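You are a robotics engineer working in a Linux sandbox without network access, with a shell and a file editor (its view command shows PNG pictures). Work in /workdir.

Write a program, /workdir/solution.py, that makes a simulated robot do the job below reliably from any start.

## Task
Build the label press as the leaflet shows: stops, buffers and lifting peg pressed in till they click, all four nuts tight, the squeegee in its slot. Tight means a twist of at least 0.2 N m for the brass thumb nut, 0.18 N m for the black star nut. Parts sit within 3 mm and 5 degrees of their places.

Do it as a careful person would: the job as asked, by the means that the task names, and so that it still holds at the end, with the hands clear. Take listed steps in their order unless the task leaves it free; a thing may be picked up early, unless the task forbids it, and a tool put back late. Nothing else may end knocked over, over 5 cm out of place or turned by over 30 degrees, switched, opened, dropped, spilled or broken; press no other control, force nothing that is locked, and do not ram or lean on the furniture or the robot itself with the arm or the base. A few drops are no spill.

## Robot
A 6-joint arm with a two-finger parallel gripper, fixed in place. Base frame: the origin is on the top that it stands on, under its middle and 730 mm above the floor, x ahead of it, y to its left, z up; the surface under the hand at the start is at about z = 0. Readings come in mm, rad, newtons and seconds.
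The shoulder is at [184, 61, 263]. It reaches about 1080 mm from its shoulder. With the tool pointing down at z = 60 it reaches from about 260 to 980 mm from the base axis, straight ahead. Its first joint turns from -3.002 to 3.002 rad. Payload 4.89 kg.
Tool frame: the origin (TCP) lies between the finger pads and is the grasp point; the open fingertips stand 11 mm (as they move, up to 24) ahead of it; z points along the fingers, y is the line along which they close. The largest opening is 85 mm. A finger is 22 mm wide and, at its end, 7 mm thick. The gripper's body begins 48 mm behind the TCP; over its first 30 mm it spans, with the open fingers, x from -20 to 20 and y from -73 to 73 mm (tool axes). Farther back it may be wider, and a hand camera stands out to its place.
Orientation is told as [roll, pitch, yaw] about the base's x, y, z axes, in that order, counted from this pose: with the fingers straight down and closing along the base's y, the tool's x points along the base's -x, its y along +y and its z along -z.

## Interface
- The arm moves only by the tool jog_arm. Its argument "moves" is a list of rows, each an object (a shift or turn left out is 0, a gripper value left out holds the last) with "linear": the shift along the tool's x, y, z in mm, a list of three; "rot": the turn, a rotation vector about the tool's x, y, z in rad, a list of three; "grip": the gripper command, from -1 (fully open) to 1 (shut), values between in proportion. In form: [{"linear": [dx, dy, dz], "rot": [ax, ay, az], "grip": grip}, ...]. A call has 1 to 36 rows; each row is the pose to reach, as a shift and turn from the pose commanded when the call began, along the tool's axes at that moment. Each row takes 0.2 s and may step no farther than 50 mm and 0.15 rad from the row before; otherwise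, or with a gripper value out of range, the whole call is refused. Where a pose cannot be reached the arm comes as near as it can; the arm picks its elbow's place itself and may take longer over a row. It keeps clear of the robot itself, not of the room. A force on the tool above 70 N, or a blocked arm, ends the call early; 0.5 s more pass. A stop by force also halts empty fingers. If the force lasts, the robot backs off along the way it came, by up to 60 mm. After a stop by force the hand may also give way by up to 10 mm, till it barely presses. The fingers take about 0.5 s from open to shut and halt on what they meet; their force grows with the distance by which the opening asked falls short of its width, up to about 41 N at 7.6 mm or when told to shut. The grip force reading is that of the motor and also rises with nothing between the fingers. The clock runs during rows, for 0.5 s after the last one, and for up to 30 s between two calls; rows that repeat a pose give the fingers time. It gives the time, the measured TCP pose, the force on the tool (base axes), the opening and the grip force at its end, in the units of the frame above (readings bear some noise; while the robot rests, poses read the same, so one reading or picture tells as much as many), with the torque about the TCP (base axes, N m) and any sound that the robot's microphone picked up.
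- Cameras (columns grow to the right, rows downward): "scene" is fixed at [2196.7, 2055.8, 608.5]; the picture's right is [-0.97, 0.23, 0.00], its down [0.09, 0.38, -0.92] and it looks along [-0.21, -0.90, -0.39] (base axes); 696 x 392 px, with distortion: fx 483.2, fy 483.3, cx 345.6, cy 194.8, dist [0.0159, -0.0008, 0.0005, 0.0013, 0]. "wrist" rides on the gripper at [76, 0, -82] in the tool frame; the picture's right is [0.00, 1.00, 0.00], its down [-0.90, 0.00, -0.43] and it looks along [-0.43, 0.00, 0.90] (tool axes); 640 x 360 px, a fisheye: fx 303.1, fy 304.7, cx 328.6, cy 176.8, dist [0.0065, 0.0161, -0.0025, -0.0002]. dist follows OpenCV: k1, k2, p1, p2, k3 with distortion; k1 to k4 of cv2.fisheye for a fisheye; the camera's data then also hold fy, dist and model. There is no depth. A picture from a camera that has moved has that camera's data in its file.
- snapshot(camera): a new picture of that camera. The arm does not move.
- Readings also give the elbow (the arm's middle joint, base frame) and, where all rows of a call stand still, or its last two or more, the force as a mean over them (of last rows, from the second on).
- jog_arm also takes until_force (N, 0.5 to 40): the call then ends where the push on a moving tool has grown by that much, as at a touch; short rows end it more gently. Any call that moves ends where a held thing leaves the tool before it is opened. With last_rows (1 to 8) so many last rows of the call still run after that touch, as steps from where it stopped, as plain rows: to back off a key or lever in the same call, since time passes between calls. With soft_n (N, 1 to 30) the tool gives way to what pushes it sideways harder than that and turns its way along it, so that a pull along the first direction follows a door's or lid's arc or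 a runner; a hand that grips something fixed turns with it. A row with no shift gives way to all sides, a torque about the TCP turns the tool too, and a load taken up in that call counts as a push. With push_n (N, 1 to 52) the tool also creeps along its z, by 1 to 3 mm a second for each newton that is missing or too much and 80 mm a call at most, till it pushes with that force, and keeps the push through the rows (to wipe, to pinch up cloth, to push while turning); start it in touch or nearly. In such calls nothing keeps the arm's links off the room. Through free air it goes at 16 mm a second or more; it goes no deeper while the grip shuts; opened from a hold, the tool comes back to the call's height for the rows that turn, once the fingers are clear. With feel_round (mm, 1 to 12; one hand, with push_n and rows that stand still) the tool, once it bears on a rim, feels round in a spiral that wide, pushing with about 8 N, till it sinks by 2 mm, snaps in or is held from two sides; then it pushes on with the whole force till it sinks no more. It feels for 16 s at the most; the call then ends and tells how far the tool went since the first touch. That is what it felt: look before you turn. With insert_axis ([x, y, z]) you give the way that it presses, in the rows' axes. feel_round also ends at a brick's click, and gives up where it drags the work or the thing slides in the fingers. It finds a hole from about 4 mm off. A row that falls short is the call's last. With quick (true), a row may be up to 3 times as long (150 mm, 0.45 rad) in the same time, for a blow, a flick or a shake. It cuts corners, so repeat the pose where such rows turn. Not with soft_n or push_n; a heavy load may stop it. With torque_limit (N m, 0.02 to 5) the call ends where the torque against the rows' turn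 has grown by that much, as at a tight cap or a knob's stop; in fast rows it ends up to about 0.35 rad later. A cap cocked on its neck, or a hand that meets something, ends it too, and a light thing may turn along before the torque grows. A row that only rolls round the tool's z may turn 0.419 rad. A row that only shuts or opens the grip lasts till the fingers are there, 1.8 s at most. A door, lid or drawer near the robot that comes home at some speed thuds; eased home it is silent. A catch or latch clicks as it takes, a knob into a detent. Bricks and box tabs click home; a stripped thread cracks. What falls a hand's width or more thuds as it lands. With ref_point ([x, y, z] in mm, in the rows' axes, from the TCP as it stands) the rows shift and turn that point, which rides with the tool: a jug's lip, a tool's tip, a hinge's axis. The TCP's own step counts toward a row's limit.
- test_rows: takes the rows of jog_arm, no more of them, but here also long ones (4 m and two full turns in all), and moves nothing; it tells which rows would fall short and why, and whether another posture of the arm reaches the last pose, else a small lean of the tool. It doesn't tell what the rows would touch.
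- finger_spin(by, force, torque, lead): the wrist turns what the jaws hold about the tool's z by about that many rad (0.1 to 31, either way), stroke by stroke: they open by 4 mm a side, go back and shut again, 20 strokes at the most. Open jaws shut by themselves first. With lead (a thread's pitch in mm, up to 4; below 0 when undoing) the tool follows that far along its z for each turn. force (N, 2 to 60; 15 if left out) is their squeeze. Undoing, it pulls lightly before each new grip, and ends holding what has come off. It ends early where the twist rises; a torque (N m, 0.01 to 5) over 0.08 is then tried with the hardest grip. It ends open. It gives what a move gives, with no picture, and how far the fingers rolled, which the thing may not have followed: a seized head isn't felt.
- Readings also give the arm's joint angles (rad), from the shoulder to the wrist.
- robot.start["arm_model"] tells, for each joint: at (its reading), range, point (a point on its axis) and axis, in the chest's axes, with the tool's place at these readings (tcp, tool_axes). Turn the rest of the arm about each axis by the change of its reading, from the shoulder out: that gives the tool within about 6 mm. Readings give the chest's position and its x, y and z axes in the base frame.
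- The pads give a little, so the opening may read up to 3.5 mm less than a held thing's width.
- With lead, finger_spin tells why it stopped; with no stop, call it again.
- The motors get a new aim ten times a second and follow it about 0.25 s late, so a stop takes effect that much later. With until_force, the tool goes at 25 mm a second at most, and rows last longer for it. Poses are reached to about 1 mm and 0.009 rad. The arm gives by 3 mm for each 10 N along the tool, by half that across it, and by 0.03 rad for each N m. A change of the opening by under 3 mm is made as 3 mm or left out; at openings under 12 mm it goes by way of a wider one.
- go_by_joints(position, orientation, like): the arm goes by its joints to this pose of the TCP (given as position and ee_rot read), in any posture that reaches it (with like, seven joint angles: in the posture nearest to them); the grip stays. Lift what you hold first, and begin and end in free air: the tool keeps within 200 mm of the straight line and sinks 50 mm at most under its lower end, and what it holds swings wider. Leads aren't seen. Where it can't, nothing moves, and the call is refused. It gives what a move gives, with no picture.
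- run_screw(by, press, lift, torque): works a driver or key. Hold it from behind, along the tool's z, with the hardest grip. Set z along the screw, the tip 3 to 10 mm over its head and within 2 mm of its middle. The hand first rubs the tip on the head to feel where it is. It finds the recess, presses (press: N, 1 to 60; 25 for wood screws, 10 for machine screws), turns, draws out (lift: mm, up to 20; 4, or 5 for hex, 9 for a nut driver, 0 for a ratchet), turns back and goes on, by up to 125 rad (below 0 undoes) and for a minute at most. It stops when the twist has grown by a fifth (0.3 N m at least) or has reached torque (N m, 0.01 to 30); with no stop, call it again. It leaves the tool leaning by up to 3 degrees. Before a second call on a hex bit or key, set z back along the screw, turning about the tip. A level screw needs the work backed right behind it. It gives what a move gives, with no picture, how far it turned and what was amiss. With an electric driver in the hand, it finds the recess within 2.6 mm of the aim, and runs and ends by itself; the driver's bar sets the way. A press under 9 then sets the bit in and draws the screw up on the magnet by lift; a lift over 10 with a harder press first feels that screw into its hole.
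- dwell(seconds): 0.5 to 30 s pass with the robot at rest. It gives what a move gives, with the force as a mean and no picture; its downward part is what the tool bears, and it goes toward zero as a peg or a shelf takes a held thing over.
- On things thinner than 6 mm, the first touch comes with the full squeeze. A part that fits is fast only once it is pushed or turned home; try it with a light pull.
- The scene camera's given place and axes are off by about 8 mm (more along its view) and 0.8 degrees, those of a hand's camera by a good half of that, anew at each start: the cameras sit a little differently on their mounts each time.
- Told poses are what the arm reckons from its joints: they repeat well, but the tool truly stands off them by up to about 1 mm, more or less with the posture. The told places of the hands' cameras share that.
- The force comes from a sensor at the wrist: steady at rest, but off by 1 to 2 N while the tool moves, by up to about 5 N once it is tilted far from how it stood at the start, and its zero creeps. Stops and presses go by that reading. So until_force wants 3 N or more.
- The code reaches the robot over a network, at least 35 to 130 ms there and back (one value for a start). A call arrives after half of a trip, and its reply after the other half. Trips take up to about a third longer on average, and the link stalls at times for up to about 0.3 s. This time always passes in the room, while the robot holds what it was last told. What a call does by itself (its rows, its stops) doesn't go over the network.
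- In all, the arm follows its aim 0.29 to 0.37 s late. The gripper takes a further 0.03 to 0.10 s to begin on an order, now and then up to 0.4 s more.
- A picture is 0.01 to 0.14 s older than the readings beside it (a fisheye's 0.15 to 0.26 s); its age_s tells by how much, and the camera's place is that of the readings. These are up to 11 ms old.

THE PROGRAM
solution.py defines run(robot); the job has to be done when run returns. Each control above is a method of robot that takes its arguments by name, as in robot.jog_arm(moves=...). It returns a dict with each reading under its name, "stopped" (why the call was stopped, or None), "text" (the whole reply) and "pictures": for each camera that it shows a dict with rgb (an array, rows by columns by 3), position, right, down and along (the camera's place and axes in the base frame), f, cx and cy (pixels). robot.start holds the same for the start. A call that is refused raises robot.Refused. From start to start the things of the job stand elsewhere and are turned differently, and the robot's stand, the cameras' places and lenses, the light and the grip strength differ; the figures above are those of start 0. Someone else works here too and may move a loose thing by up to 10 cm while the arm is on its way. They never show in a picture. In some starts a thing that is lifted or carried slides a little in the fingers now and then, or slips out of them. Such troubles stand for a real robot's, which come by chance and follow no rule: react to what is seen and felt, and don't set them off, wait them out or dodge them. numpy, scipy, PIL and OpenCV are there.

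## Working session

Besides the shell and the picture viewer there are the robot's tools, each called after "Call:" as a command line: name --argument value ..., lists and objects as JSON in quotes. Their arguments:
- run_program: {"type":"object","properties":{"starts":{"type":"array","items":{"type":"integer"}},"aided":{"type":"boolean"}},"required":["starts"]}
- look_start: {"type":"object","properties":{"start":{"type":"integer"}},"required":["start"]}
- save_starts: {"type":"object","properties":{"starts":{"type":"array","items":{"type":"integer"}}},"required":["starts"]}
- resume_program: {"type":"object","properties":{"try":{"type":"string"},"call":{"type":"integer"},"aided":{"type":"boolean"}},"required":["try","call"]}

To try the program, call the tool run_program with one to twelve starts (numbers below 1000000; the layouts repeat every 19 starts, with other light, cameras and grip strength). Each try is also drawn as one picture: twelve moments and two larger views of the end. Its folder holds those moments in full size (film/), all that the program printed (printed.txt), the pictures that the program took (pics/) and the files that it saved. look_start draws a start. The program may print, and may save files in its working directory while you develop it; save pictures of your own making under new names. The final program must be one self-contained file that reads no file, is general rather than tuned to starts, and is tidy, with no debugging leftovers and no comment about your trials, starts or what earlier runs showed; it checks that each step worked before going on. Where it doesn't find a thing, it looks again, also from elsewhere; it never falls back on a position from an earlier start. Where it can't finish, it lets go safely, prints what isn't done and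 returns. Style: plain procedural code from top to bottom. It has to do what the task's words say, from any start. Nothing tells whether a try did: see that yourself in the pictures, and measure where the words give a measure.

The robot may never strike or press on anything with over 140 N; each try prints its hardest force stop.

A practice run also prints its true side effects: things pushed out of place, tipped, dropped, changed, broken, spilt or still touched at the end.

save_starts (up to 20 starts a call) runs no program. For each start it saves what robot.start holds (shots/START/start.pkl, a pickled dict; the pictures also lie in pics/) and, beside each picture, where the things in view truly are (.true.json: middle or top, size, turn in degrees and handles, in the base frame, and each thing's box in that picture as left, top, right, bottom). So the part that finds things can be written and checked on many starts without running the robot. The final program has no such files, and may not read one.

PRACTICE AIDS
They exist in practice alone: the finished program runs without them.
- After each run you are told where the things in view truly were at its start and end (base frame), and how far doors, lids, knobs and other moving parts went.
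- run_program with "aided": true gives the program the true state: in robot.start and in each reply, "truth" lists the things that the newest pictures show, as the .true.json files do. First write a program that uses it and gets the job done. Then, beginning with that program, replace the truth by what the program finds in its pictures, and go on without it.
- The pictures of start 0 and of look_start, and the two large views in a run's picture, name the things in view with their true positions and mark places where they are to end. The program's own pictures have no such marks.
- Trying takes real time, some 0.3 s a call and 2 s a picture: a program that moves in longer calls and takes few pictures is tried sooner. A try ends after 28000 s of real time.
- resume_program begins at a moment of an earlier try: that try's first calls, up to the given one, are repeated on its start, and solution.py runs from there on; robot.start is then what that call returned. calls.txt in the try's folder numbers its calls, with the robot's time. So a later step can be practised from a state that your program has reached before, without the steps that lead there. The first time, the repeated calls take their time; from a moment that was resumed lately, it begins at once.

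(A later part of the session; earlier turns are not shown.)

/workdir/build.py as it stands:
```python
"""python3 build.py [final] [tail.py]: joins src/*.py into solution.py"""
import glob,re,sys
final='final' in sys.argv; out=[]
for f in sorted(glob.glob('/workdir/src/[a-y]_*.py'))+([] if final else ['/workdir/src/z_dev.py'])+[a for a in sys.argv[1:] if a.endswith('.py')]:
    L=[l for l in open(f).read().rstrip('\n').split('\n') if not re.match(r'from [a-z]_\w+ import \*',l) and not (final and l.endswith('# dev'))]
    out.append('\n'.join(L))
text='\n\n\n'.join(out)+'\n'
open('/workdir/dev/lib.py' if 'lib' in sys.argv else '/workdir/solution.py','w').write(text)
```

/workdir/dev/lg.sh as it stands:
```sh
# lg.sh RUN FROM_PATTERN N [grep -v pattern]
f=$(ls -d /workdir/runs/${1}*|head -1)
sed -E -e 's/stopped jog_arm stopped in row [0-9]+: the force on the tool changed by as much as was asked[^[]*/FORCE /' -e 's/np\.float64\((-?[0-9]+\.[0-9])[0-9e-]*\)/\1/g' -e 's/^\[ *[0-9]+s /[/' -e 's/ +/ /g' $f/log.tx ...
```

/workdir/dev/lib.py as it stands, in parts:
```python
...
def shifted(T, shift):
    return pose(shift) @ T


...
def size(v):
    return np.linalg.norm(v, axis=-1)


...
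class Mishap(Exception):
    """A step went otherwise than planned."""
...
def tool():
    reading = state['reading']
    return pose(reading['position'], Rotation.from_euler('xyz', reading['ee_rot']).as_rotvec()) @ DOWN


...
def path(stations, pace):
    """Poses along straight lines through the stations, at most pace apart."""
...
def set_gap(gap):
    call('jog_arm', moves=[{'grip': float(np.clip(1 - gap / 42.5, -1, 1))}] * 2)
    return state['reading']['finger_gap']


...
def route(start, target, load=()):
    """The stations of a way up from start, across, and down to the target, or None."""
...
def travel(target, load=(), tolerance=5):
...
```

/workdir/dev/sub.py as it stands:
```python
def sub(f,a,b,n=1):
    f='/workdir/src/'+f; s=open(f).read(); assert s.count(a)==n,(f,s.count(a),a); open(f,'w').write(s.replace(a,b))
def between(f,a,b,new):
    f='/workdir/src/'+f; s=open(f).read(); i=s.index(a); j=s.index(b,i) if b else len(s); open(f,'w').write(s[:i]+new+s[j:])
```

```bash
cd /workdir/dev; bash lg.sh 048_start100 "STEP 15" 42 "refit\|press " | cut -c1-190; echo; bash lg.sh 048_start107 "STEP 15" 12 "refit\|press " | cut -c1-190; echo;  bash lg.sh 048_start99 "STEP 15" 12 "refit\|press " | cut -c1-190; echo; grep -n -B6 -A6 "stopped on its way" ../runs/048_start146/log.txt | cut -c1-190
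```

```text
[c450 p87] STEP 15 ('strip', 'hinge bar', (31, 0, 26))
[c450 p87] plan strip [ 613.4 -737.8 9.3] yaw -0 tilt 34 score 0.89 sh 0.96 None
[c451 p87] MISHAP there is no free way
[c461 p91] measure strip [-0.04 -0.28 -0.66] [ 2.98 12.42 0.54] 0.99 1.0 0.98
[c461 p91] plan strip [ 613.4 -738.1 8.6] yaw -0 tilt 35 score 0.89 sh 0.96 None
[c462 p91] MISHAP there is no free way
[c471 p95] measure strip [ 0.18 0.26 -0.88] [ 1.32 -7.54 -0.16] 0.99 1.0 0.98
[c471 p95] plan strip [ 613.5 -737.8 7.8] yaw -0 tilt 34 score 0.89 sh 0.96 None
[c472 p95] MISHAP there is no free way
[c481 p99] measure strip [ 0.03 -0.34 -0.24] [-8.08 -1.62 -1. ] 0.98 1.0 0.96
[c501 p108] board screen board [ 436.7 -775.7 4.5] yaw -0 tilt 0 score 0.79 sh 0.00
[c501 p108] plan strip [ 613.5 -737.6 9.2] yaw -1 tilt 34 score 0.92 sh 0.99 None
[c502 p108] MISHAP there is no free way
[c511 p112] measure strip [ 0.14 -0.61 -0.45] [7.38 4.85 3.9 ] 0.99 1.0 0.99
[c511 p112] plan strip [ 613.6 -738.2 8.8] yaw -0 tilt 35 score 0.92 sh 0.99 None
[c515 p112] FORCE [608.2, -739.1, 40.7] [0.9, -0.1, -0.3]
[c515 p112] nudge [ 0. 12. 0.] [0.9, -0.1, -0.3] [ 608.2 -739.1 40.7]
[c516 p112] nudged [-1.5, -4.7, 7.8] [ 610.5 -729.1 34. ]
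[c523 p114] search strip [ 613.62 -726.2 ] 120.66 ['strip [ 620.5 -737.8 4. ] yaw -0 tilt 0 score 0.98 sh 1.00']
[c523 p114] plan strip [ 620.5 -737.8 4. ] yaw -0 tilt 0 score 0.98 sh 1.00 None
[c527 p114] FORCE [614.4, -737.3, 32.8] [1.0, -0.1, -0.3]
[c527 p114] nudge [ 0. 80. 0.] [1.0, -0.1, -0.3] [ 614.4 -737.3 32.8]
[c529 p114] nudged [1.3, -4.4, 8.6] [ 615.8 -660.1 32.5]
[c535 p116] search strip [ 620.45 -657.76] 120.66 ['strip [ 622.5 -660.4 4. ] yaw -1 tilt 0 score 1.00 sh 1.00']
[c535 p116] plan strip [ 622.5 -660.4 4. ] yaw -1 tilt 0 score 1.00 sh 1.00 ('goal', 20.0, -0.0)
[c539 p117] measure strip [ 0.6 -0.19 -0.05] [ 5.02 1.52 -0.24] 0.99 1.0 0.98
[c541 p117] pick short 0.21 [0.7, 0.0, -0.3]
[c542 p117] gap 20.0 20.0 [0.5, 0.3, 0.5]
[c545 p118] measure strip [ 0.29 -0.1 -0.02] [-4.58 0.14 -4.6 ] 0.83 0.84 0.97
[c547 p118] fit_in 0 (0, 0) left 0.31 depth -0.7 [0.6, -0.7, 0.8] [0.12, 0.08, 0.0]
[c550 p119] measure strip [-0.23 -0.06 0.45] [ 2.06 -2.25 -6.06] 0.85 0.87 0.97
[c550 p119] STEP 16 ('star nut', 'hinge bar', (31, -45, 34))
[c550 p119] plan star nut [ 498.8 -108.6 20. ] yaw 0 tilt 0 score 0.79 sh 0.84 ('goal', 25.2, -0.0)
[c554 p120] measure star nut [0.6 0.54 0.01] [ 1.67 1.1 -0. ] 0.78 0.88 0.8
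[c556 p120] pick short 0.02 [0.3, -0.6, -0.1]
[c557 p120] gap 26.0 25.2 [0.5, -0.3, 0.2]
[c560 p121] measure star nut [ 0.39 1.63 -0.01] [-0.82 0.02 -0. ] 0.54 0.73 0.55
[c562 p121] FORCE [379.6, -480.2, 88.7] [0.5, -0.3, 0.1]
[c562 p121] stud felt 1.13 [0.5, -0.3, 0.1]
[c564 p122] measure star nut [ 0.45 -0.28 0.02] [0.35 0.43 0.01] 0.58 0.78 0.56
[c566 p122] FORCE [376.0, -481.4, 84.5] [0.5, -0.7, 0.1]
[c566 p122] fit_in 0 (0, 0) left 6.29 depth 6.5 [0.5, -0.7, 0.1] [0.12, 0.0, 0.01]

[c558 p108] STEP 15 ('strip', 'hinge bar', (31, 0, 26))
[c558 p108] plan strip [ 624. -756.8 4. ] yaw 10 tilt 0 score 0.78 sh 0.88 None
[c563 p108] FORCE [624.2, -750.9, 34.4] [-1.2, -0.8, 1.0]
[c563 p108] nudge [ 0. 80. 0.] [-1.2, -0.8, 1.0] [ 624.2 -750.9 34.4]
[c565 p108] nudged [-1.2, -4.2, 9.4] [ 624. -675.1 34.3]
[c571 p110] search strip [ 624. -676.77] 120.66 ['strip [ 623.1 -678.4 4. ] yaw 10 tilt 0 score 0.99 sh 1.00']
[c571 p110] plan strip [ 623.1 -678.4 4. ] yaw 10 tilt 0 score 0.99 sh 1.00 ('goal', 20.0, -0.0)
[c575 p111] measure strip [-0.01 -0.19 0.1 ] [ 0.73 0.77 -1.77] 0.99 1.0 0.99
[c577 p111] pick short 0.83 [-1.3, 1.5, 2.2]
[c579 p111] gap 19.9 20.0 [-1.5, 0.5, 1.2]
[c582 p112] measure strip [ 0.53 -0.22 0.05] [-5.2 0.16 1.81] 0.9 0.93 0.95
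[c584 p112] fit_in 0 (0, 0) left -0.38 depth -0.7 [-1.5, -0.1, 2.1] [-0.22, -0.15, -0.02]

[c476 p98] STEP 15 ('strip', 'hinge bar', (31, 0, 26))
[c476 p98] plan strip [ 626.9 -729.9 10.4] yaw 164 tilt 12 score 0.77 sh 0.92 (array([ 364., -788., 9.]), 20.0, -0.0)
[c481 p99] measure strip [ 0.21 0.21 -0.05] [-5.25 6.01 -2.97] 0.82 0.92 0.81
[c483 p99] pick short 0.07 [0.4, -0.6, -0.5]
[c484 p99] gap 20.4 20.0 [0.6, -0.6, -0.2]
[c491 p100] measure strip [ 0.52 -0.32 0.04] [ 1.76 1.64 -8.21] 0.67 1.0 0.45
[c491 p100] plan strip [ 364.5 -788.3 13. ] yaw -89 tilt 0 score 0.77 sh 0.92 ('goal', 20.0, -0.0)
[c496 p101] measure strip [-0.97 0.14 -0.01] [-1.66 2.17 2.88] 0.87 1.0 0.76
[c498 p101] pick short 0.11 [0.6, -0.5, -0.4]
[c499 p101] gap 20.0 20.0 [0.1, -0.4, -0.1]
[c502 p102] measure strip [0.89 0.37 0.02] [-3.65 0.32 -0.3 ] 0.85 0.86 0.97
[c504 p102] fit_in 0 (0, 0) left 0.35 depth -0.7 [0.3, 0.1, 3.1] [-0.01, 0.07, 0.01]

166-[ 701s c289 p54] STEP 7 ('block', 'base', (-95, -101, 19))
167-[ 702s c289 p54]   plan block [ 324.3 -189.5   16.4] yaw 89 tilt 0 score 0.80 sh 0.93 ('goal', np.float64(26.0), np.float64(-0.0))
168-[ 710s c294 p55]    measure block [0.52 0.15 0.11] [-3.7  -0.65 -1.07] 0.85 0.97 0.76
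169-[ 713s c296 p55]    pick short 0.3 [-2.2, -0.8, 0.9]
170-[ 716s c297 p55]    gap 26.0 26.0 [-1.6, -0.5, 0.8]
171-[ 722s c299 p55]    stopped jog_arm stopped in row 11: the held thing left the tool; the commanded pose is now the measured one [346.8, -464.8, 109.2] [-0.7, 0.4, 0.6]
172:[ 722s c299 p55]   MISHAP the hand was stopped on its way
173-[ 731s c305 p57]    refit base 8 [-0.2  -0.73 -0.27] [0.32 0.98 0.2 ] 0.87
174-[ 736s c309 p59]    measure block [0.15 0.19 2.42] [ -5.5   -0.39 -22.84] 0.0 0.13 0
175-[ 737s c309 p59]    search block [ 341.84 -463.22] 80.47 ['keeper [414.6 -46.7  21. ] yaw -1 tilt 0 score 0.74 sh 0.93', 'block [326.9 -79.6  16.4] yaw 89 tilt 0 score 0.74 sh 0.88', 'ke
176-[ 737s c309 p59]   plan block [326.9 -79.6  16.4] yaw 89 tilt 0 score 0.74 sh 0.88 ('goal', np.float64(66.0), np.float64(-0.0))
177-[ 744s c313 p60]    measure block [0.38 0.4  0.  ] [-0.46  0.25 14.26] 0.0 0.02 0.0
178-[ 744s c313 p60]   MISHAP the block is not where it was
```

```bash
cd /workdir; python3 - <<'E'
import sys; sys.path.insert(0,'/workdir/dev')
from sub import *
between('i_job.py','''    if not np.isfinite(cost.min()):
        raise Mishap(f"the fingertips''','''    set_gap(0)
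    travel(shifted(T, 8 * Z))''','''    cost += 0.1 * size(poses[:, :3, 0] - tool()[:3, 0])
    T = next((poses[j] for j in np.argsort(cost) if np.isfinite(cost[j]) and route(tool(), shifted(poses[j], 8 * Z))), None)
    if T is None:
        raise Mishap(f"the fingertips cannot get at the {part['kind']}")
''')
E
sed -n '/^def touch/,/^def push_down/p' src/i_job.py; python3 build.py final; python3 dev/unused.py; python3 build.py; sed -n 178,200p runs/048_start146/log.txt | grep -v refit | cut -c1-200;  grep -B7 -A12 "shifted in the fingers" runs/048_start146/log.txt | grep -v refit | cut -c1-170
```

```text
def touch(part):
    """Put the shut fingertips on the top of a part."""
    points = corners(shape_of(part))
    spot = np.r_[middle(part)[:2], points[:, 2].max()]
    poses = np.array([hand_pose(spot, yaw, lean) @ pose(-fingertip(0) * Z)
                      for yaw, lean in grid(np.arange(24) * np.pi / 12, (0, 0.25))])
    cost, _ = crowding(poses, np.zeros(len(poses)), height_maps(scenery(part, *things('leaflet'))), 2)
    cost += 0.1 * size(poses[:, :3, 0] - tool()[:3, 0])
    T = next((poses[j] for j in np.argsort(cost) if np.isfinite(cost[j]) and route(tool(), shifted(poses[j], 8 * Z))), None)
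    if T is None:
        raise Mishap(f"the fingertips cannot get at the {part['kind']}")
    set_gap(0)
    travel(shifted(T, 8 * Z))
    lower(shifted(T, -8 * Z), 4)


def push_down(limit, floor=0.0):
unused top ['run'] dups []
undefined set()
lines 1630 long []
[ 744s c313 p60]   MISHAP the block is not where it was
[ 760s c323 p64]    measure block [1.54 0.73 0.25] [-12.07  -5.65 -11.14] 0.0 0.05 0.0
[ 761s c323 p64]    search block [326.9  -79.57] 80.47 ['keeper [414.6 -46.7  21. ] yaw -1 tilt 0 score 0.74 sh 0.93', 'keeper [ 413.2 -106.7   21. ] yaw -1 tilt 0 score 0.72 sh 0.88', 'hinge bar [ 50
[ 777s c331 p68]    search block [326.9  -79.57] 185.47 ['hinge bar [ 503.  -762.1   18.8] yaw 1 tilt 0 score 0.50 sh 0.73', 'block [ 339.1 -408.    21.4] yaw 145 tilt 0 score 0.71 sh 0.94', 'block [ 
[ 777s c331 p68]   plan block [ 326.2 -178.    16.4] yaw 90 tilt 0 score 0.75 sh 0.92 ('goal', np.float64(26.0), np.float64(-0.0))
[ 785s c335 p69]    measure block [0.31 0.2  0.05] [-2.62 -0.13 -1.95] 0.82 0.94 0.77
[ 789s c337 p69]    pick short 0.06 [-2.3, -0.5, 1.0]
[ 791s c338 p69]    gap 26.0 26.0 [-2.4, -0.8, 1.0]
[ 802s c342 p70]    measure block [-0.07  0.39  0.02] [-0.57  1.55  0.46] 0.61 0.93 0.43
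[ 812s c344 p70]    fit_in 0 (0, 0) left 0.07 depth -0.7 [-1.0, -0.7, 1.3] [0.1, -0.17, -0.05]
[ 816s c347 p71]    measure block [-0.5  -0.6  -0.08] [ 4.93  8.63 -2.82] 0.72 0.98 0.54
[ 816s c347 p71] STEP 8 ('block', 'base', (-95, 101, 19))
[ 816s c347 p71]   plan block [ 339.1 -408.    21.4] yaw 145 tilt 0 score 0.71 sh 0.94 ('goal', np.float64(26.0), np.float64(-0.0))
[ 821s c352 p72]    measure block [-0.05  0.38 -0.01] [ 4.53  3.32 -2.62] 0.65 0.98 0.44
[ 824s c354 p72]    pick short 0.12 [-0.8, -0.2, 0.6]
[ 827s c355 p72]    gap 26.0 26.0 [-1.0, 0.0, 1.0]
[ 836s c359 p73]    measure block [0.48 0.32 0.01] [-0.94 -3.52  2.5 ] 0.56 0.97 0.33
[ 849s c361 p73]    fit_in 0 (0, 0) left -0.09 depth -0.7 [-1.6, -0.6, 2.3] [0.05, -0.23, 0.01]
[2065s c463 p93]   plan screen [ 348.6 -839.     9.5] yaw -147 tilt 0 score 0.64 sh 0.88 ('goal', np.float64(22.0), np.float64(-0.0))
[2073s c467 p94]    measure screen [ 0.94  0.23 -0.14] [ 2.04  2.   -0.68] 0.59 1.0 0.36
[2076s c469 p94]    pick short 0.07 [-0.4, -0.2, -0.4]
[2078s c470 p94]    gap 22.1 22.0 [-0.2, -0.2, 0.4]
[2087s c473 p95]    measure screen [-0.54 -0.12 -0.01] [ 0.23 -3.41  0.89] 0.09 0.32 0.08
[2087s c473 p95]   MISHAP the screen has shifted in the fingers
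[2099s c476 p95]    stopped jog_arm stopped in row 11: the force on the tool changed by as much as was asked; the commanded pose now lies on the row's line, as far along 
[2115s c487 p99]    measure screen [-0.45 -0.15 -6.88] [11.98 -1.33  2.31] 0.9 0.97 0.86
[2116s c487 p99]   plan screen [ 348.5 -839.3    9.4] yaw -147 tilt 1 score 0.64 sh 0.88 ('goal', np.float64(22.0), np.float64(-0.0))
[2121s c491 p100]    measure screen [ 0.8   0.29 -0.09] [-6.87  4.19 -0.61] 0.64 1.0 0.41
[2125s c493 p100]    pick short -0.3 [-0.8, -0.3, 0.6]
[2127s c494 p100]    gap 22.1 22.0 [-0.5, 0.5, 0.3]
[2136s c497 p101]    measure screen [ 0.07 -0.41 -0.05] [-3.12 -0.06 -0.93] 0.62 0.98 0.41
[2148s c499 p101]    stopped jog_arm stopped in row 20: the force on the tool changed by as much as was asked; the commanded pose now lies on the row's line, as far along
```

Call:
run_program --starts '[154,115,155,195,116,148]'

```text
start 154: the program ran to its end; ended at 1737 s after 651 calls; force stops 0; side effects: none; picture: runs/049_start154/film.png
truly, at the start (base frame, mm): press base middle [467.0, -426.0, 26.0], turned -91.0 degrees; blue shim middle [417.0, -229.0, 20.0], turned 90.0 degrees; white bearing block middle [330.0, -194.0, 16.0], turned -180.0 degrees; keeper plate middle [417.0, -109.0, 21.0], turned 90.0 degrees; blue shim middle [417.0, -169.0, 20.0], turned 90.0 degrees; white bearing block middle [324.0, -107.0, 16.0], turned -67.0 degrees; keeper plate middle [417.0, -49.0, 21.0], turned 90.0 degrees; hinge bar middle [523.0, -728.0, 31.0], turned 91.0 degrees; label screen middle [346.0, -860.0, 18.0], turned -41.0 degrees; orange clamp strip middle [590.0, -727.0, 21.0], turned 91.0 degrees; small squeegee middle [387.0, -700.0, 38.0],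 turned -102.0 degrees; red lay stop middle [399.0, -264.0, 16.0], turned 172.0 degrees; red lay stop middle [343.0, -247.0, 16.0], turned -163.0 degrees; black star nut middle [343.0, -37.0, 17.0], turned -111.0 degrees; black star nut middle [520.0, -33.0, 17.0], turned 80.0 degrees; press leaflet middle [130.0, -389.0, 133.0], turned 91.0 degrees
truly, at the end (base frame, mm): press base middle [466.0, -425.0, 26.0], turned -91.0 degrees; white bearing block middle [562.0, -325.0, 26.0], turned -91.0 degrees; keeper plate middle [563.0, -324.0, 38.0], turned 90.0 degrees; blue shim middle [561.0, -527.0, 17.0], turned 90.0 degrees; white bearing block middle [560.0, -527.0, 26.0], turned -91.0 degrees; keeper plate middle [560.0, -526.0, 38.0], turned 90.0 degrees; hinge bar middle [544.0, -426.0, 41.0], turned -91.0 degrees; label screen middle [446.0, -426.0, 36.0], turned -90.0 degrees; orange clamp strip middle [531.0, -426.0, 49.0], turned 90.0 degrees; small squeegee middle [400.0, -532.0, 43.0], turned -91.0 degrees; brass thumb nut middle [582.0, -527.0, 50.0], turned 22.0 degrees; brass thumb nut middle [585.0, -325.0, 50.0], turned 60.0 degrees; black star nut middle [531.0, -381.0, 61.0], turned -131.0 degrees; yellow lifting peg middle [363.0, -426.0, 53.0], turned 37.0 degrees; screen board middle [440.0, -729.0, 12.0], turned 91.0 degrees; press leaflet middle [130.0, -389.0, 133.0], turned 91.0 degrees
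stop: the stop is not where it was
keeper: the hand was stopped on its way
keeper: the keeper has shifted in the fingers
thumb nut: the hand was stopped as it rose
The press is built.

start 115: the program ran to its end; ended at 1607 s after 564 calls; force stops 0; side effects: none; picture: runs/049_start115/film.png
truly, at the start (base frame, mm): press base middle [442.0, -389.0, 26.0], turned 90.0 degrees; blue shim middle [417.0, -179.0, 19.0], turned 90.0 degrees; white bearing block middle [329.0, -111.0, 16.0], turned 56.0 degrees; keeper plate middle [417.0, -59.0, 21.0], turned 90.0 degrees; blue shim middle [417.0, -119.0, 19.0], turned 90.0 degrees; white bearing block middle [330.0, -34.0, 16.0], turned -180.0 degrees; keeper plate middle [417.0, 1.0, 21.0], turned 90.0 degrees; hinge bar middle [508.0, -688.0, 31.0], turned 95.0 degrees; label screen middle [338.0, -797.0, 18.0], turned 44.0 degrees; orange clamp strip middle [603.0, -678.0, 14.0], turned 87.0 degrees; small squeegee middle [337.0, -598.0, 38.0], turned 95.0 degrees; red lay stop middle [468.0, -215.0, 16.0], turned -79.0 degrees; red lay stop middle [322.0, -187.0, 16.0], turned 82.0 degrees; black buffer middle [532.0, -12.0, 18.0], turned -172.0 degrees; brass thumb nut middle [500.0, -179.0, 17.0], turned 90.0 degrees; brass thumb nut middle [500.0, -119.0, 17.0], turned 90.0 degrees
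truly, at the end (base frame, mm): press base middle [442.0, -388.0, 26.0], turned 89.0 degrees; white bearing block middle [348.0, -286.0, 26.0], turned 89.0 degrees; keeper plate middle [347.0, -286.0, 37.0], turned 89.0 degrees; blue shim middle [348.0, -286.0, 16.0], turned 89.0 degrees; white bearing block middle [346.0, -488.0, 26.0], turned -91.0 degrees; keeper plate middle [345.0, -487.0, 37.0], turned 90.0 degrees; hinge bar middle [365.0, -387.0, 41.0], turned 89.0 degrees; label screen middle [462.0, -386.0, 36.0], turned 90.0 degrees; orange clamp strip middle [378.0, -386.0, 49.0], turned 90.0 degrees; small squeegee middle [508.0, -281.0, 43.0], turned 89.0 degrees; brass thumb nut middle [326.0, -286.0, 49.0], turned 50.0 degrees; black star nut middle [378.0, -432.0, 61.0], turned 57.0 degrees; black star nut middle [379.0, -342.0, 61.0], turned 39.0 degrees; yellow lifting peg middle [546.0, -386.0, 52.0], turned 98.0 degrees; press leaflet middle [125.0, -469.0, 133.0], turned 81.0 degrees; fittings board middle [442.0, -89.0, 10.0], turned 90.0 degrees
truly, parts that move: white proof box left lid wing turns from 90 (shut) to 0 (open) degrees: 0 at the start, 0 to 0 on the way, 0 at the end; white proof box lid turns from 90 (shut) to 0 (open) degrees: 0 at the start, 0 to 0 on the way, 0 at the end; white proof box lid flap turns from 90 (shut) to 0 (open) degrees: 0 at the start, 0 to 0 on the way, 0 at the end; white proof box back wall turns from 90 (shut) to 0 (open) degrees: -0 at the start, -0 to -0 on the way, -0 at the end; white proof box left front ear turns from 90 (shut) to 0 (open) degrees: -0 at the start, -0 to -0 on the way, -0 at the end; white proof box left side turns from 90 (shut) to 0 (open) degrees: 0 at the start, 0 to 0 on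 the way, 0 at the end
thumb nut: the thumb nut is not where it was
The press is built.

start 155: the program ran to its end; ended at 1521 s after 515 calls; force stops 0; side effects: none; picture: runs/049_start155/film.png
truly, at the start (base frame, mm): press base middle [506.0, -432.0, 26.0], turned -176.0 degrees; blue shim middle [417.0, -229.0, 20.0], turned 90.0 degrees; white bearing block middle [343.0, -238.0, 16.0], turned -17.0 degrees; keeper plate middle [417.0, -109.0, 21.0], turned 90.0 degrees; blue shim middle [417.0, -169.0, 20.0], turned 90.0 degrees; white bearing block middle [322.0, -64.0, 16.0], turned 4.0 degrees; keeper plate middle [417.0, -49.0, 21.0], turned 90.0 degrees; hinge bar middle [524.0, -739.0, 31.0], turned 90.0 degrees; label screen middle [328.0, -864.0, 18.0], turned 36.0 degrees; orange clamp strip middle [594.0, -702.0, 19.0], turned 79.0 degrees; small squeegee middle [362.0, -634.0, 38.0], turned 90.0 degrees; red lay stop middle [562.0, -249.0, 22.0], turned 90.0 degrees; red lay stop middle [327.0, -151.0, 16.0], turned -100.0 degrees; black buffer middle [562.0, -117.0, 23.0], turned 90.0 degrees; black buffer middle [562.0, -73.0, 23.0], turned 90.0 degrees; brass thumb nut middle [490.0, -181.0, 17.0], turned -62.0 degrees
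truly, at the end (base frame, mm): press base middle [505.0, -431.0, 26.0], turned -176.0 degrees; white bearing block middle [411.0, -534.0, 26.0], turned 4.0 degrees; keeper plate middle [411.0, -533.0, 38.0], turned -176.0 degrees; blue shim middle [411.0, -533.0, 17.0], turned 4.0 degrees; white bearing block middle [613.0, -518.0, 26.0], turned 4.0 degrees; keeper plate middle [614.0, -518.0, 38.0], turned -176.0 degrees; hinge bar middle [512.0, -509.0, 41.0], turned -175.0 degrees; label screen middle [503.0, -412.0, 36.0], turned -175.0 degrees; orange clamp strip middle [511.0, -495.0, 49.0], turned -175.0 degrees; small squeegee middle [393.0, -374.0, 43.0], turned 4.0 degrees; brass thumb nut middle [413.0, -555.0, 50.0], turned -55.0 degrees; brass thumb nut middle [615.0, -540.0, 50.0], turned -66.0 degrees; black star nut middle [556.0, -492.0, 61.0], turned -103.0 degrees; yellow lifting peg middle [496.0, -328.0, 52.0], turned 59.0 degrees; press leaflet middle [145.0, -361.0, 133.0], turned 90.0 degrees; fittings board middle [442.0, -139.0, 11.0], turned 90.0 degrees
truly, parts that move: white proof box left side turns from 90 (shut) to 0 (open) degrees: 0 at the start, 0 to 0 on the way, 0 at the end; white proof box left lid wing turns from 90 (shut) to 0 (open) degrees: 0 at the start, 0 to 0 on the way, 0 at the end; white proof box left back ear turns from 90 (shut) to 0 (open) degrees: 0 at the start, 0 to 0 on the way, 0 at the end
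block: the block is not where it was
The press is built.

start 195: the program ran to its end; ended at 1655 s after 576 calls; force stops 0; side effects: none; picture: runs/049_start195/film.png
truly, at the start (base frame, mm): press base middle [442.0, -439.0, 26.0], turned 90.0 degrees; blue shim middle [417.0, -229.0, 19.0], turned 90.0 degrees; white bearing block middle [323.0, -238.0, 16.0], turned -68.0 degrees; keeper plate middle [417.0, -109.0, 21.0], turned 90.0 degrees; blue shim middle [417.0, -169.0, 19.0], turned 90.0 degrees; white bearing block middle [314.0, -56.0, 16.0], turned 0.0 degrees; keeper plate middle [417.0, -49.0, 21.0], turned 90.0 degrees; hinge bar middle [531.0, -750.0, 31.0], turned -98.0 degrees; label screen middle [313.0, -847.0, 18.0], turned 154.0 degrees; orange clamp strip middle [614.0, -739.0, 9.0], turned -91.0 degrees; small squeegee middle [358.0, -671.0, 38.0], turned 89.0 degrees; red lay stop middle [532.0, -233.0, 16.0], turned -168.0 degrees; red lay stop middle [478.0, -267.0, 16.0], turned 110.0 degrees; black buffer middle [354.0, -89.0, 18.0], turned 0.0 degrees; black buffer middle [334.0, -160.0, 18.0], turned 0.0 degrees; brass thumb nut middle [500.0, -229.0, 17.0], turned 90.0 degrees
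truly, at the end (base frame, mm): press base middle [442.0, -438.0, 26.0], turned 89.0 degrees; white bearing block middle [348.0, -336.0, 26.0], turned -91.0 degrees; keeper plate middle [347.0, -335.0, 37.0], turned 90.0 degrees; white bearing block middle [345.0, -538.0, 26.0], turned -91.0 degrees; keeper plate middle [345.0, -537.0, 37.0], turned 89.0 degrees; hinge bar middle [364.0, -438.0, 41.0], turned 89.0 degrees; label screen middle [461.0, -438.0, 36.0], turned 89.0 degrees; orange clamp strip middle [377.0, -437.0, 49.0], turned -91.0 degrees; small squeegee middle [508.0, -331.0, 43.0], turned 89.0 degrees; brass thumb nut middle [326.0, -335.0, 49.0], turned 67.0 degrees; black star nut middle [377.0, -483.0, 61.0], turned 14.0 degrees; black star nut middle [378.0, -393.0, 61.0], turned -64.0 degrees; yellow lifting peg middle [545.0, -440.0, 53.0], turned 67.0 degrees; press leaflet middle [158.0, -383.0, 133.0], turned 81.0 degrees; fittings board middle [442.0, -139.0, 10.0], turned 90.0 degrees; screen board middle [437.0, -777.0, 11.0], turned 89.0 degrees
truly, parts that move: white proof box left lid wing turns from 90 (shut) to 0 (open) degrees: 0 at the start, 0 to 0 on the way, 0 at the end; white proof box lid flap turns from 90 (shut) to 0 (open) degrees: 0 at the start, 0 to 0 on the way, 0 at the end; white proof box lid turns from 90 (shut) to 0 (open) degrees: 0 at the start, 0 to 0 on the way, 0 at the end
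The press is built.

start 116: the program ran to its end; ended at 1655 s after 621 calls; force stops 0; side effects: none; picture: runs/049_start116/film.png
truly, at the start (base frame, mm): press base middle [466.0, -426.0, 26.0], turned -91.0 degrees; blue shim middle [416.0, -229.0, 20.0], turned 90.0 degrees; white bearing block middle [329.0, -194.0, 16.0], turned -180.0 degrees; keeper plate middle [416.0, -109.0, 21.0], turned 90.0 degrees; blue shim middle [416.0, -169.0, 20.0], turned 90.0 degrees; white bearing block middle [323.0, -107.0, 16.0], turned -67.0 degrees; keeper plate middle [416.0, -49.0, 21.0], turned 90.0 degrees; hinge bar middle [523.0, -728.0, 31.0], turned 91.0 degrees; label screen middle [346.0, -859.0, 18.0], turned -41.0 degrees; orange clamp strip middle [590.0, -727.0, 21.0], turned 91.0 degrees; small squeegee middle [387.0, -699.0, 38.0], turned -102.0 degrees; red lay stop middle [398.0, -264.0, 16.0], turned 172.0 degrees; red lay stop middle [530.0, -101.0, 16.0], turned 47.0 degrees; red lay stop middle [342.0, -247.0, 16.0], turned -163.0 degrees; black buffer middle [562.0, -160.0, 23.0], turned -65.0 degrees; black buffer middle [490.0, -108.0, 18.0], turned 70.0 degrees
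truly, at the end (base frame, mm): press base middle [466.0, -424.0, 26.0], turned -91.0 degrees; white bearing block middle [561.0, -324.0, 26.0], turned -90.0 degrees; keeper plate middle [560.0, -527.0, 38.0], turned 89.0 degrees; blue shim middle [560.0, -526.0, 17.0], turned 90.0 degrees; white bearing block middle [560.0, -526.0, 26.0], turned -90.0 degrees; keeper plate middle [562.0, -324.0, 38.0], turned 90.0 degrees; hinge bar middle [543.0, -426.0, 41.0], turned -90.0 degrees; label screen middle [445.0, -425.0, 36.0], turned -90.0 degrees; orange clamp strip middle [530.0, -425.0, 49.0], turned 90.0 degrees; small squeegee middle [400.0, -531.0, 43.0], turned -90.0 degrees; brass thumb nut middle [582.0, -527.0, 50.0], turned 89.0 degrees; brass thumb nut middle [584.0, -325.0, 50.0], turned 74.0 degrees; black star nut middle [530.0, -381.0, 61.0], turned -130.0 degrees; yellow lifting peg middle [361.0, -424.0, 52.0], turned 33.0 degrees; screen board middle [440.0, -729.0, 12.0], turned 91.0 degrees; press leaflet middle [131.0, -389.0, 133.0], turned 91.0 degrees
truly, parts that move: white proof box left lid wing turns from 90 (shut) to 0 (open) degrees: 0 at the start, 0 to 0 on the way, 0 at the end; white proof box left back ear turns from 90 (shut) to 0 (open) degrees: 0 at the start, 0 to 0 on the way, 0 at the end
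stop: the stop is not where it was
shim: the hand was stopped as it rose
The press is built.

start 148: the program ran to its end; ended at 1493 s after 491 calls; force stops 0; side effects: none; picture: runs/049_start148/film.png
truly, at the start (base frame, mm): press base middle [442.0, -339.0, 26.0], turned 90.0 degrees; blue shim middle [417.0, -129.0, 20.0], turned 90.0 degrees; white bearing block middle [314.0, -123.0, 16.0], turned 45.0 degrees; keeper plate middle [417.0, -9.0, 21.0], turned 90.0 degrees; blue shim middle [417.0, -69.0, 20.0], turned 90.0 degrees; white bearing block middle [336.0, -6.0, 16.0], turned -42.0 degrees; keeper plate middle [417.0, 51.0, 21.0], turned 90.0 degrees; hinge bar middle [528.0, -620.0, 31.0], turned 93.0 degrees; label screen middle [357.0, -720.0, 18.0], turned 121.0 degrees; orange clamp strip middle [595.0, -617.0, 21.0], turned 93.0 degrees; small squeegee middle [360.0, -523.0, 38.0], turned 93.0 degrees; red lay stop middle [562.0, -105.0, 22.0], turned 90.0 degrees; red lay stop middle [562.0, -61.0, 22.0], turned 90.0 degrees; black buffer middle [562.0, -17.0, 23.0], turned 90.0 degrees; black buffer middle [562.0, 27.0, 23.0], turned 90.0 degrees; brass thumb nut middle [522.0, -152.0, 17.0], turned -3.0 degrees
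truly, at the end (base frame, mm): press base middle [442.0, -338.0, 26.0], turned 89.0 degrees; white bearing block middle [346.0, -438.0, 26.0], turned 89.0 degrees; keeper plate middle [348.0, -235.0, 38.0], turned 89.0 degrees; blue shim middle [348.0, -236.0, 16.0], turned 89.0 degrees; white bearing block middle [348.0, -236.0, 26.0], turned -91.0 degrees; keeper plate middle [346.0, -438.0, 38.0], turned 90.0 degrees; hinge bar middle [365.0, -337.0, 41.0], turned 90.0 degrees; label screen middle [461.0, -338.0, 36.0], turned 90.0 degrees; orange clamp strip middle [378.0, -338.0, 49.0], turned 90.0 degrees; small squeegee middle [508.0, -232.0, 43.0], turned 89.0 degrees; brass thumb nut middle [326.0, -236.0, 50.0], turned -33.0 degrees; black star nut middle [378.0, -382.0, 61.0], turned 34.0 degrees; black star nut middle [378.0, -292.0, 61.0], turned 22.0 degrees; yellow lifting peg middle [546.0, -339.0, 52.0], turned -48.0 degrees; press leaflet middle [172.0, -462.0, 133.0], turned 83.0 degrees; screen board middle [445.0, -624.0, 12.0], turned 93.0 degrees
truly, parts that move: white proof box left side turns from 90 (shut) to 0 (open) degrees: 0 at the start, 0 to 0 on the way, 0 at the end; white proof box left front ear turns from 90 (shut) to 0 (open) degrees: -0 at the start, -0 to -0 on the way, -0 at the end; white proof box left lid wing turns from 90 (shut) to 0 (open) degrees: 0 at the start, 0 to 0 on the way, 0 at the end; white proof box back wall turns from 90 (shut) to 0 (open) degrees: -0 at the start, -0 to -0 on the way, -0 at the end
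The press is built.
```

```bash
cd /workdir; ls runs | tail -8; wc -l solution.py; cat dev/stats.py | head -40; grep -h -B2 "MISHAP" runs/049_start154/log.txt runs/049_start116/log.txt | grep -v refit | cut -c1-210
```

```text
048_start97
048_start99
049_start115
049_start116
049_start148
049_start154
049_start155
049_start195
1672 solution.py
import glob,re,sys,collections
S=collections.defaultdict(list); M=collections.Counter()
for f in sorted(sum([glob.glob(f'/workdir/runs/{p}*/log.txt') for p in sys.argv[1:]],[])):
    kind=None; last=None
    for l in open(f):
        m=re.search(r"STEP \d+ \('([a-z ]+)'",l)
        if m: kind=m.group(1)
        m=re.search(r'fit_in (\d+)',l)
        if m:
            n=int(m.group(1))
            if n==0: S[kind].append(0)
            else: S[kind][-1]=n
        if 'MISHAP' in l: M[l.split('MISHAP')[1].strip()]+=1
for k,v in S.items(): print(k,len(v),'first',v.count(0),[x for x in v if x])
for k,v in M.most_common(): print(v,k)
[ 465s c163 p38]   plan stop [ 479.5 -206.8   23.5] yaw 2 tilt 90 score 0.68 sh 0.73 ('goal', np.float64(13.7), np.float64(3.471444606781006))
[ 472s c168 p39]    measure stop [ 0.03  1.3  -0.02] [-1.85 -0.08  5.26] 0.05 0.16 0.08
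[ 472s c168 p39]   MISHAP the stop is not where it was
--
[ 875s c376 p71]    gap 66.0 66.0 [-0.4, 0.1, -0.3]
[ 879s c378 p71]    stopped jog_arm stopped in row 6: the held thing left the tool; the commanded pose is now the measured one [516.2, -239.1, 101.8] [-0.4, 0.4, -0.6]
[ 879s c378 p71]   MISHAP the hand was stopped on its way
--
[ 909s c399 p77]    measure keeper [-0.51  0.74 -0.03] [3.61 1.2  1.82] 0.0 0.48 0
[ 909s c399 p77]   MISHAP the keeper has shifted in the fingers
--
[1411s c479 p93]    gap 26.0 25.4 [-0.5, 0.0, -0.3]
[1412s c480 p93]    stopped jog_arm stopped in row 4: the held thing left the tool; the commanded pose is now the measured one [476.9, -255.4, 106.1] [-0.2, -0.4, -1.2]
[1412s c480 p93]   MISHAP the hand was stopped as it rose
--
[ 326s c103 p31]   plan stop [533.4 -96.9  15.9] yaw 46 tilt 90 score 0.78 sh 0.82 (array([ 480.  , -204.  ,   15.85]), np.float64(7.2), np.float64(-0.0))
[ 334s c108 p32]    measure stop [ 3.88 -1.46 -0.  ] [  0.53  -0.49 -25.34] 0.0 0.05 0.0
[ 334s c108 p32]   MISHAP the stop is not where it was
--
[ 772s c325 p65]    gap 26.0 26.0 [-0.6, 0.5, 0.1]
[ 774s c326 p65]    stopped jog_arm stopped in row 4: the held thing left the tool; the commanded pose is now the measured one [416.8, -167.7, 93.6] [-0.3, 0.5, -0.8]
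[ 774s c326 p65]   MISHAP the hand was stopped as it rose
```

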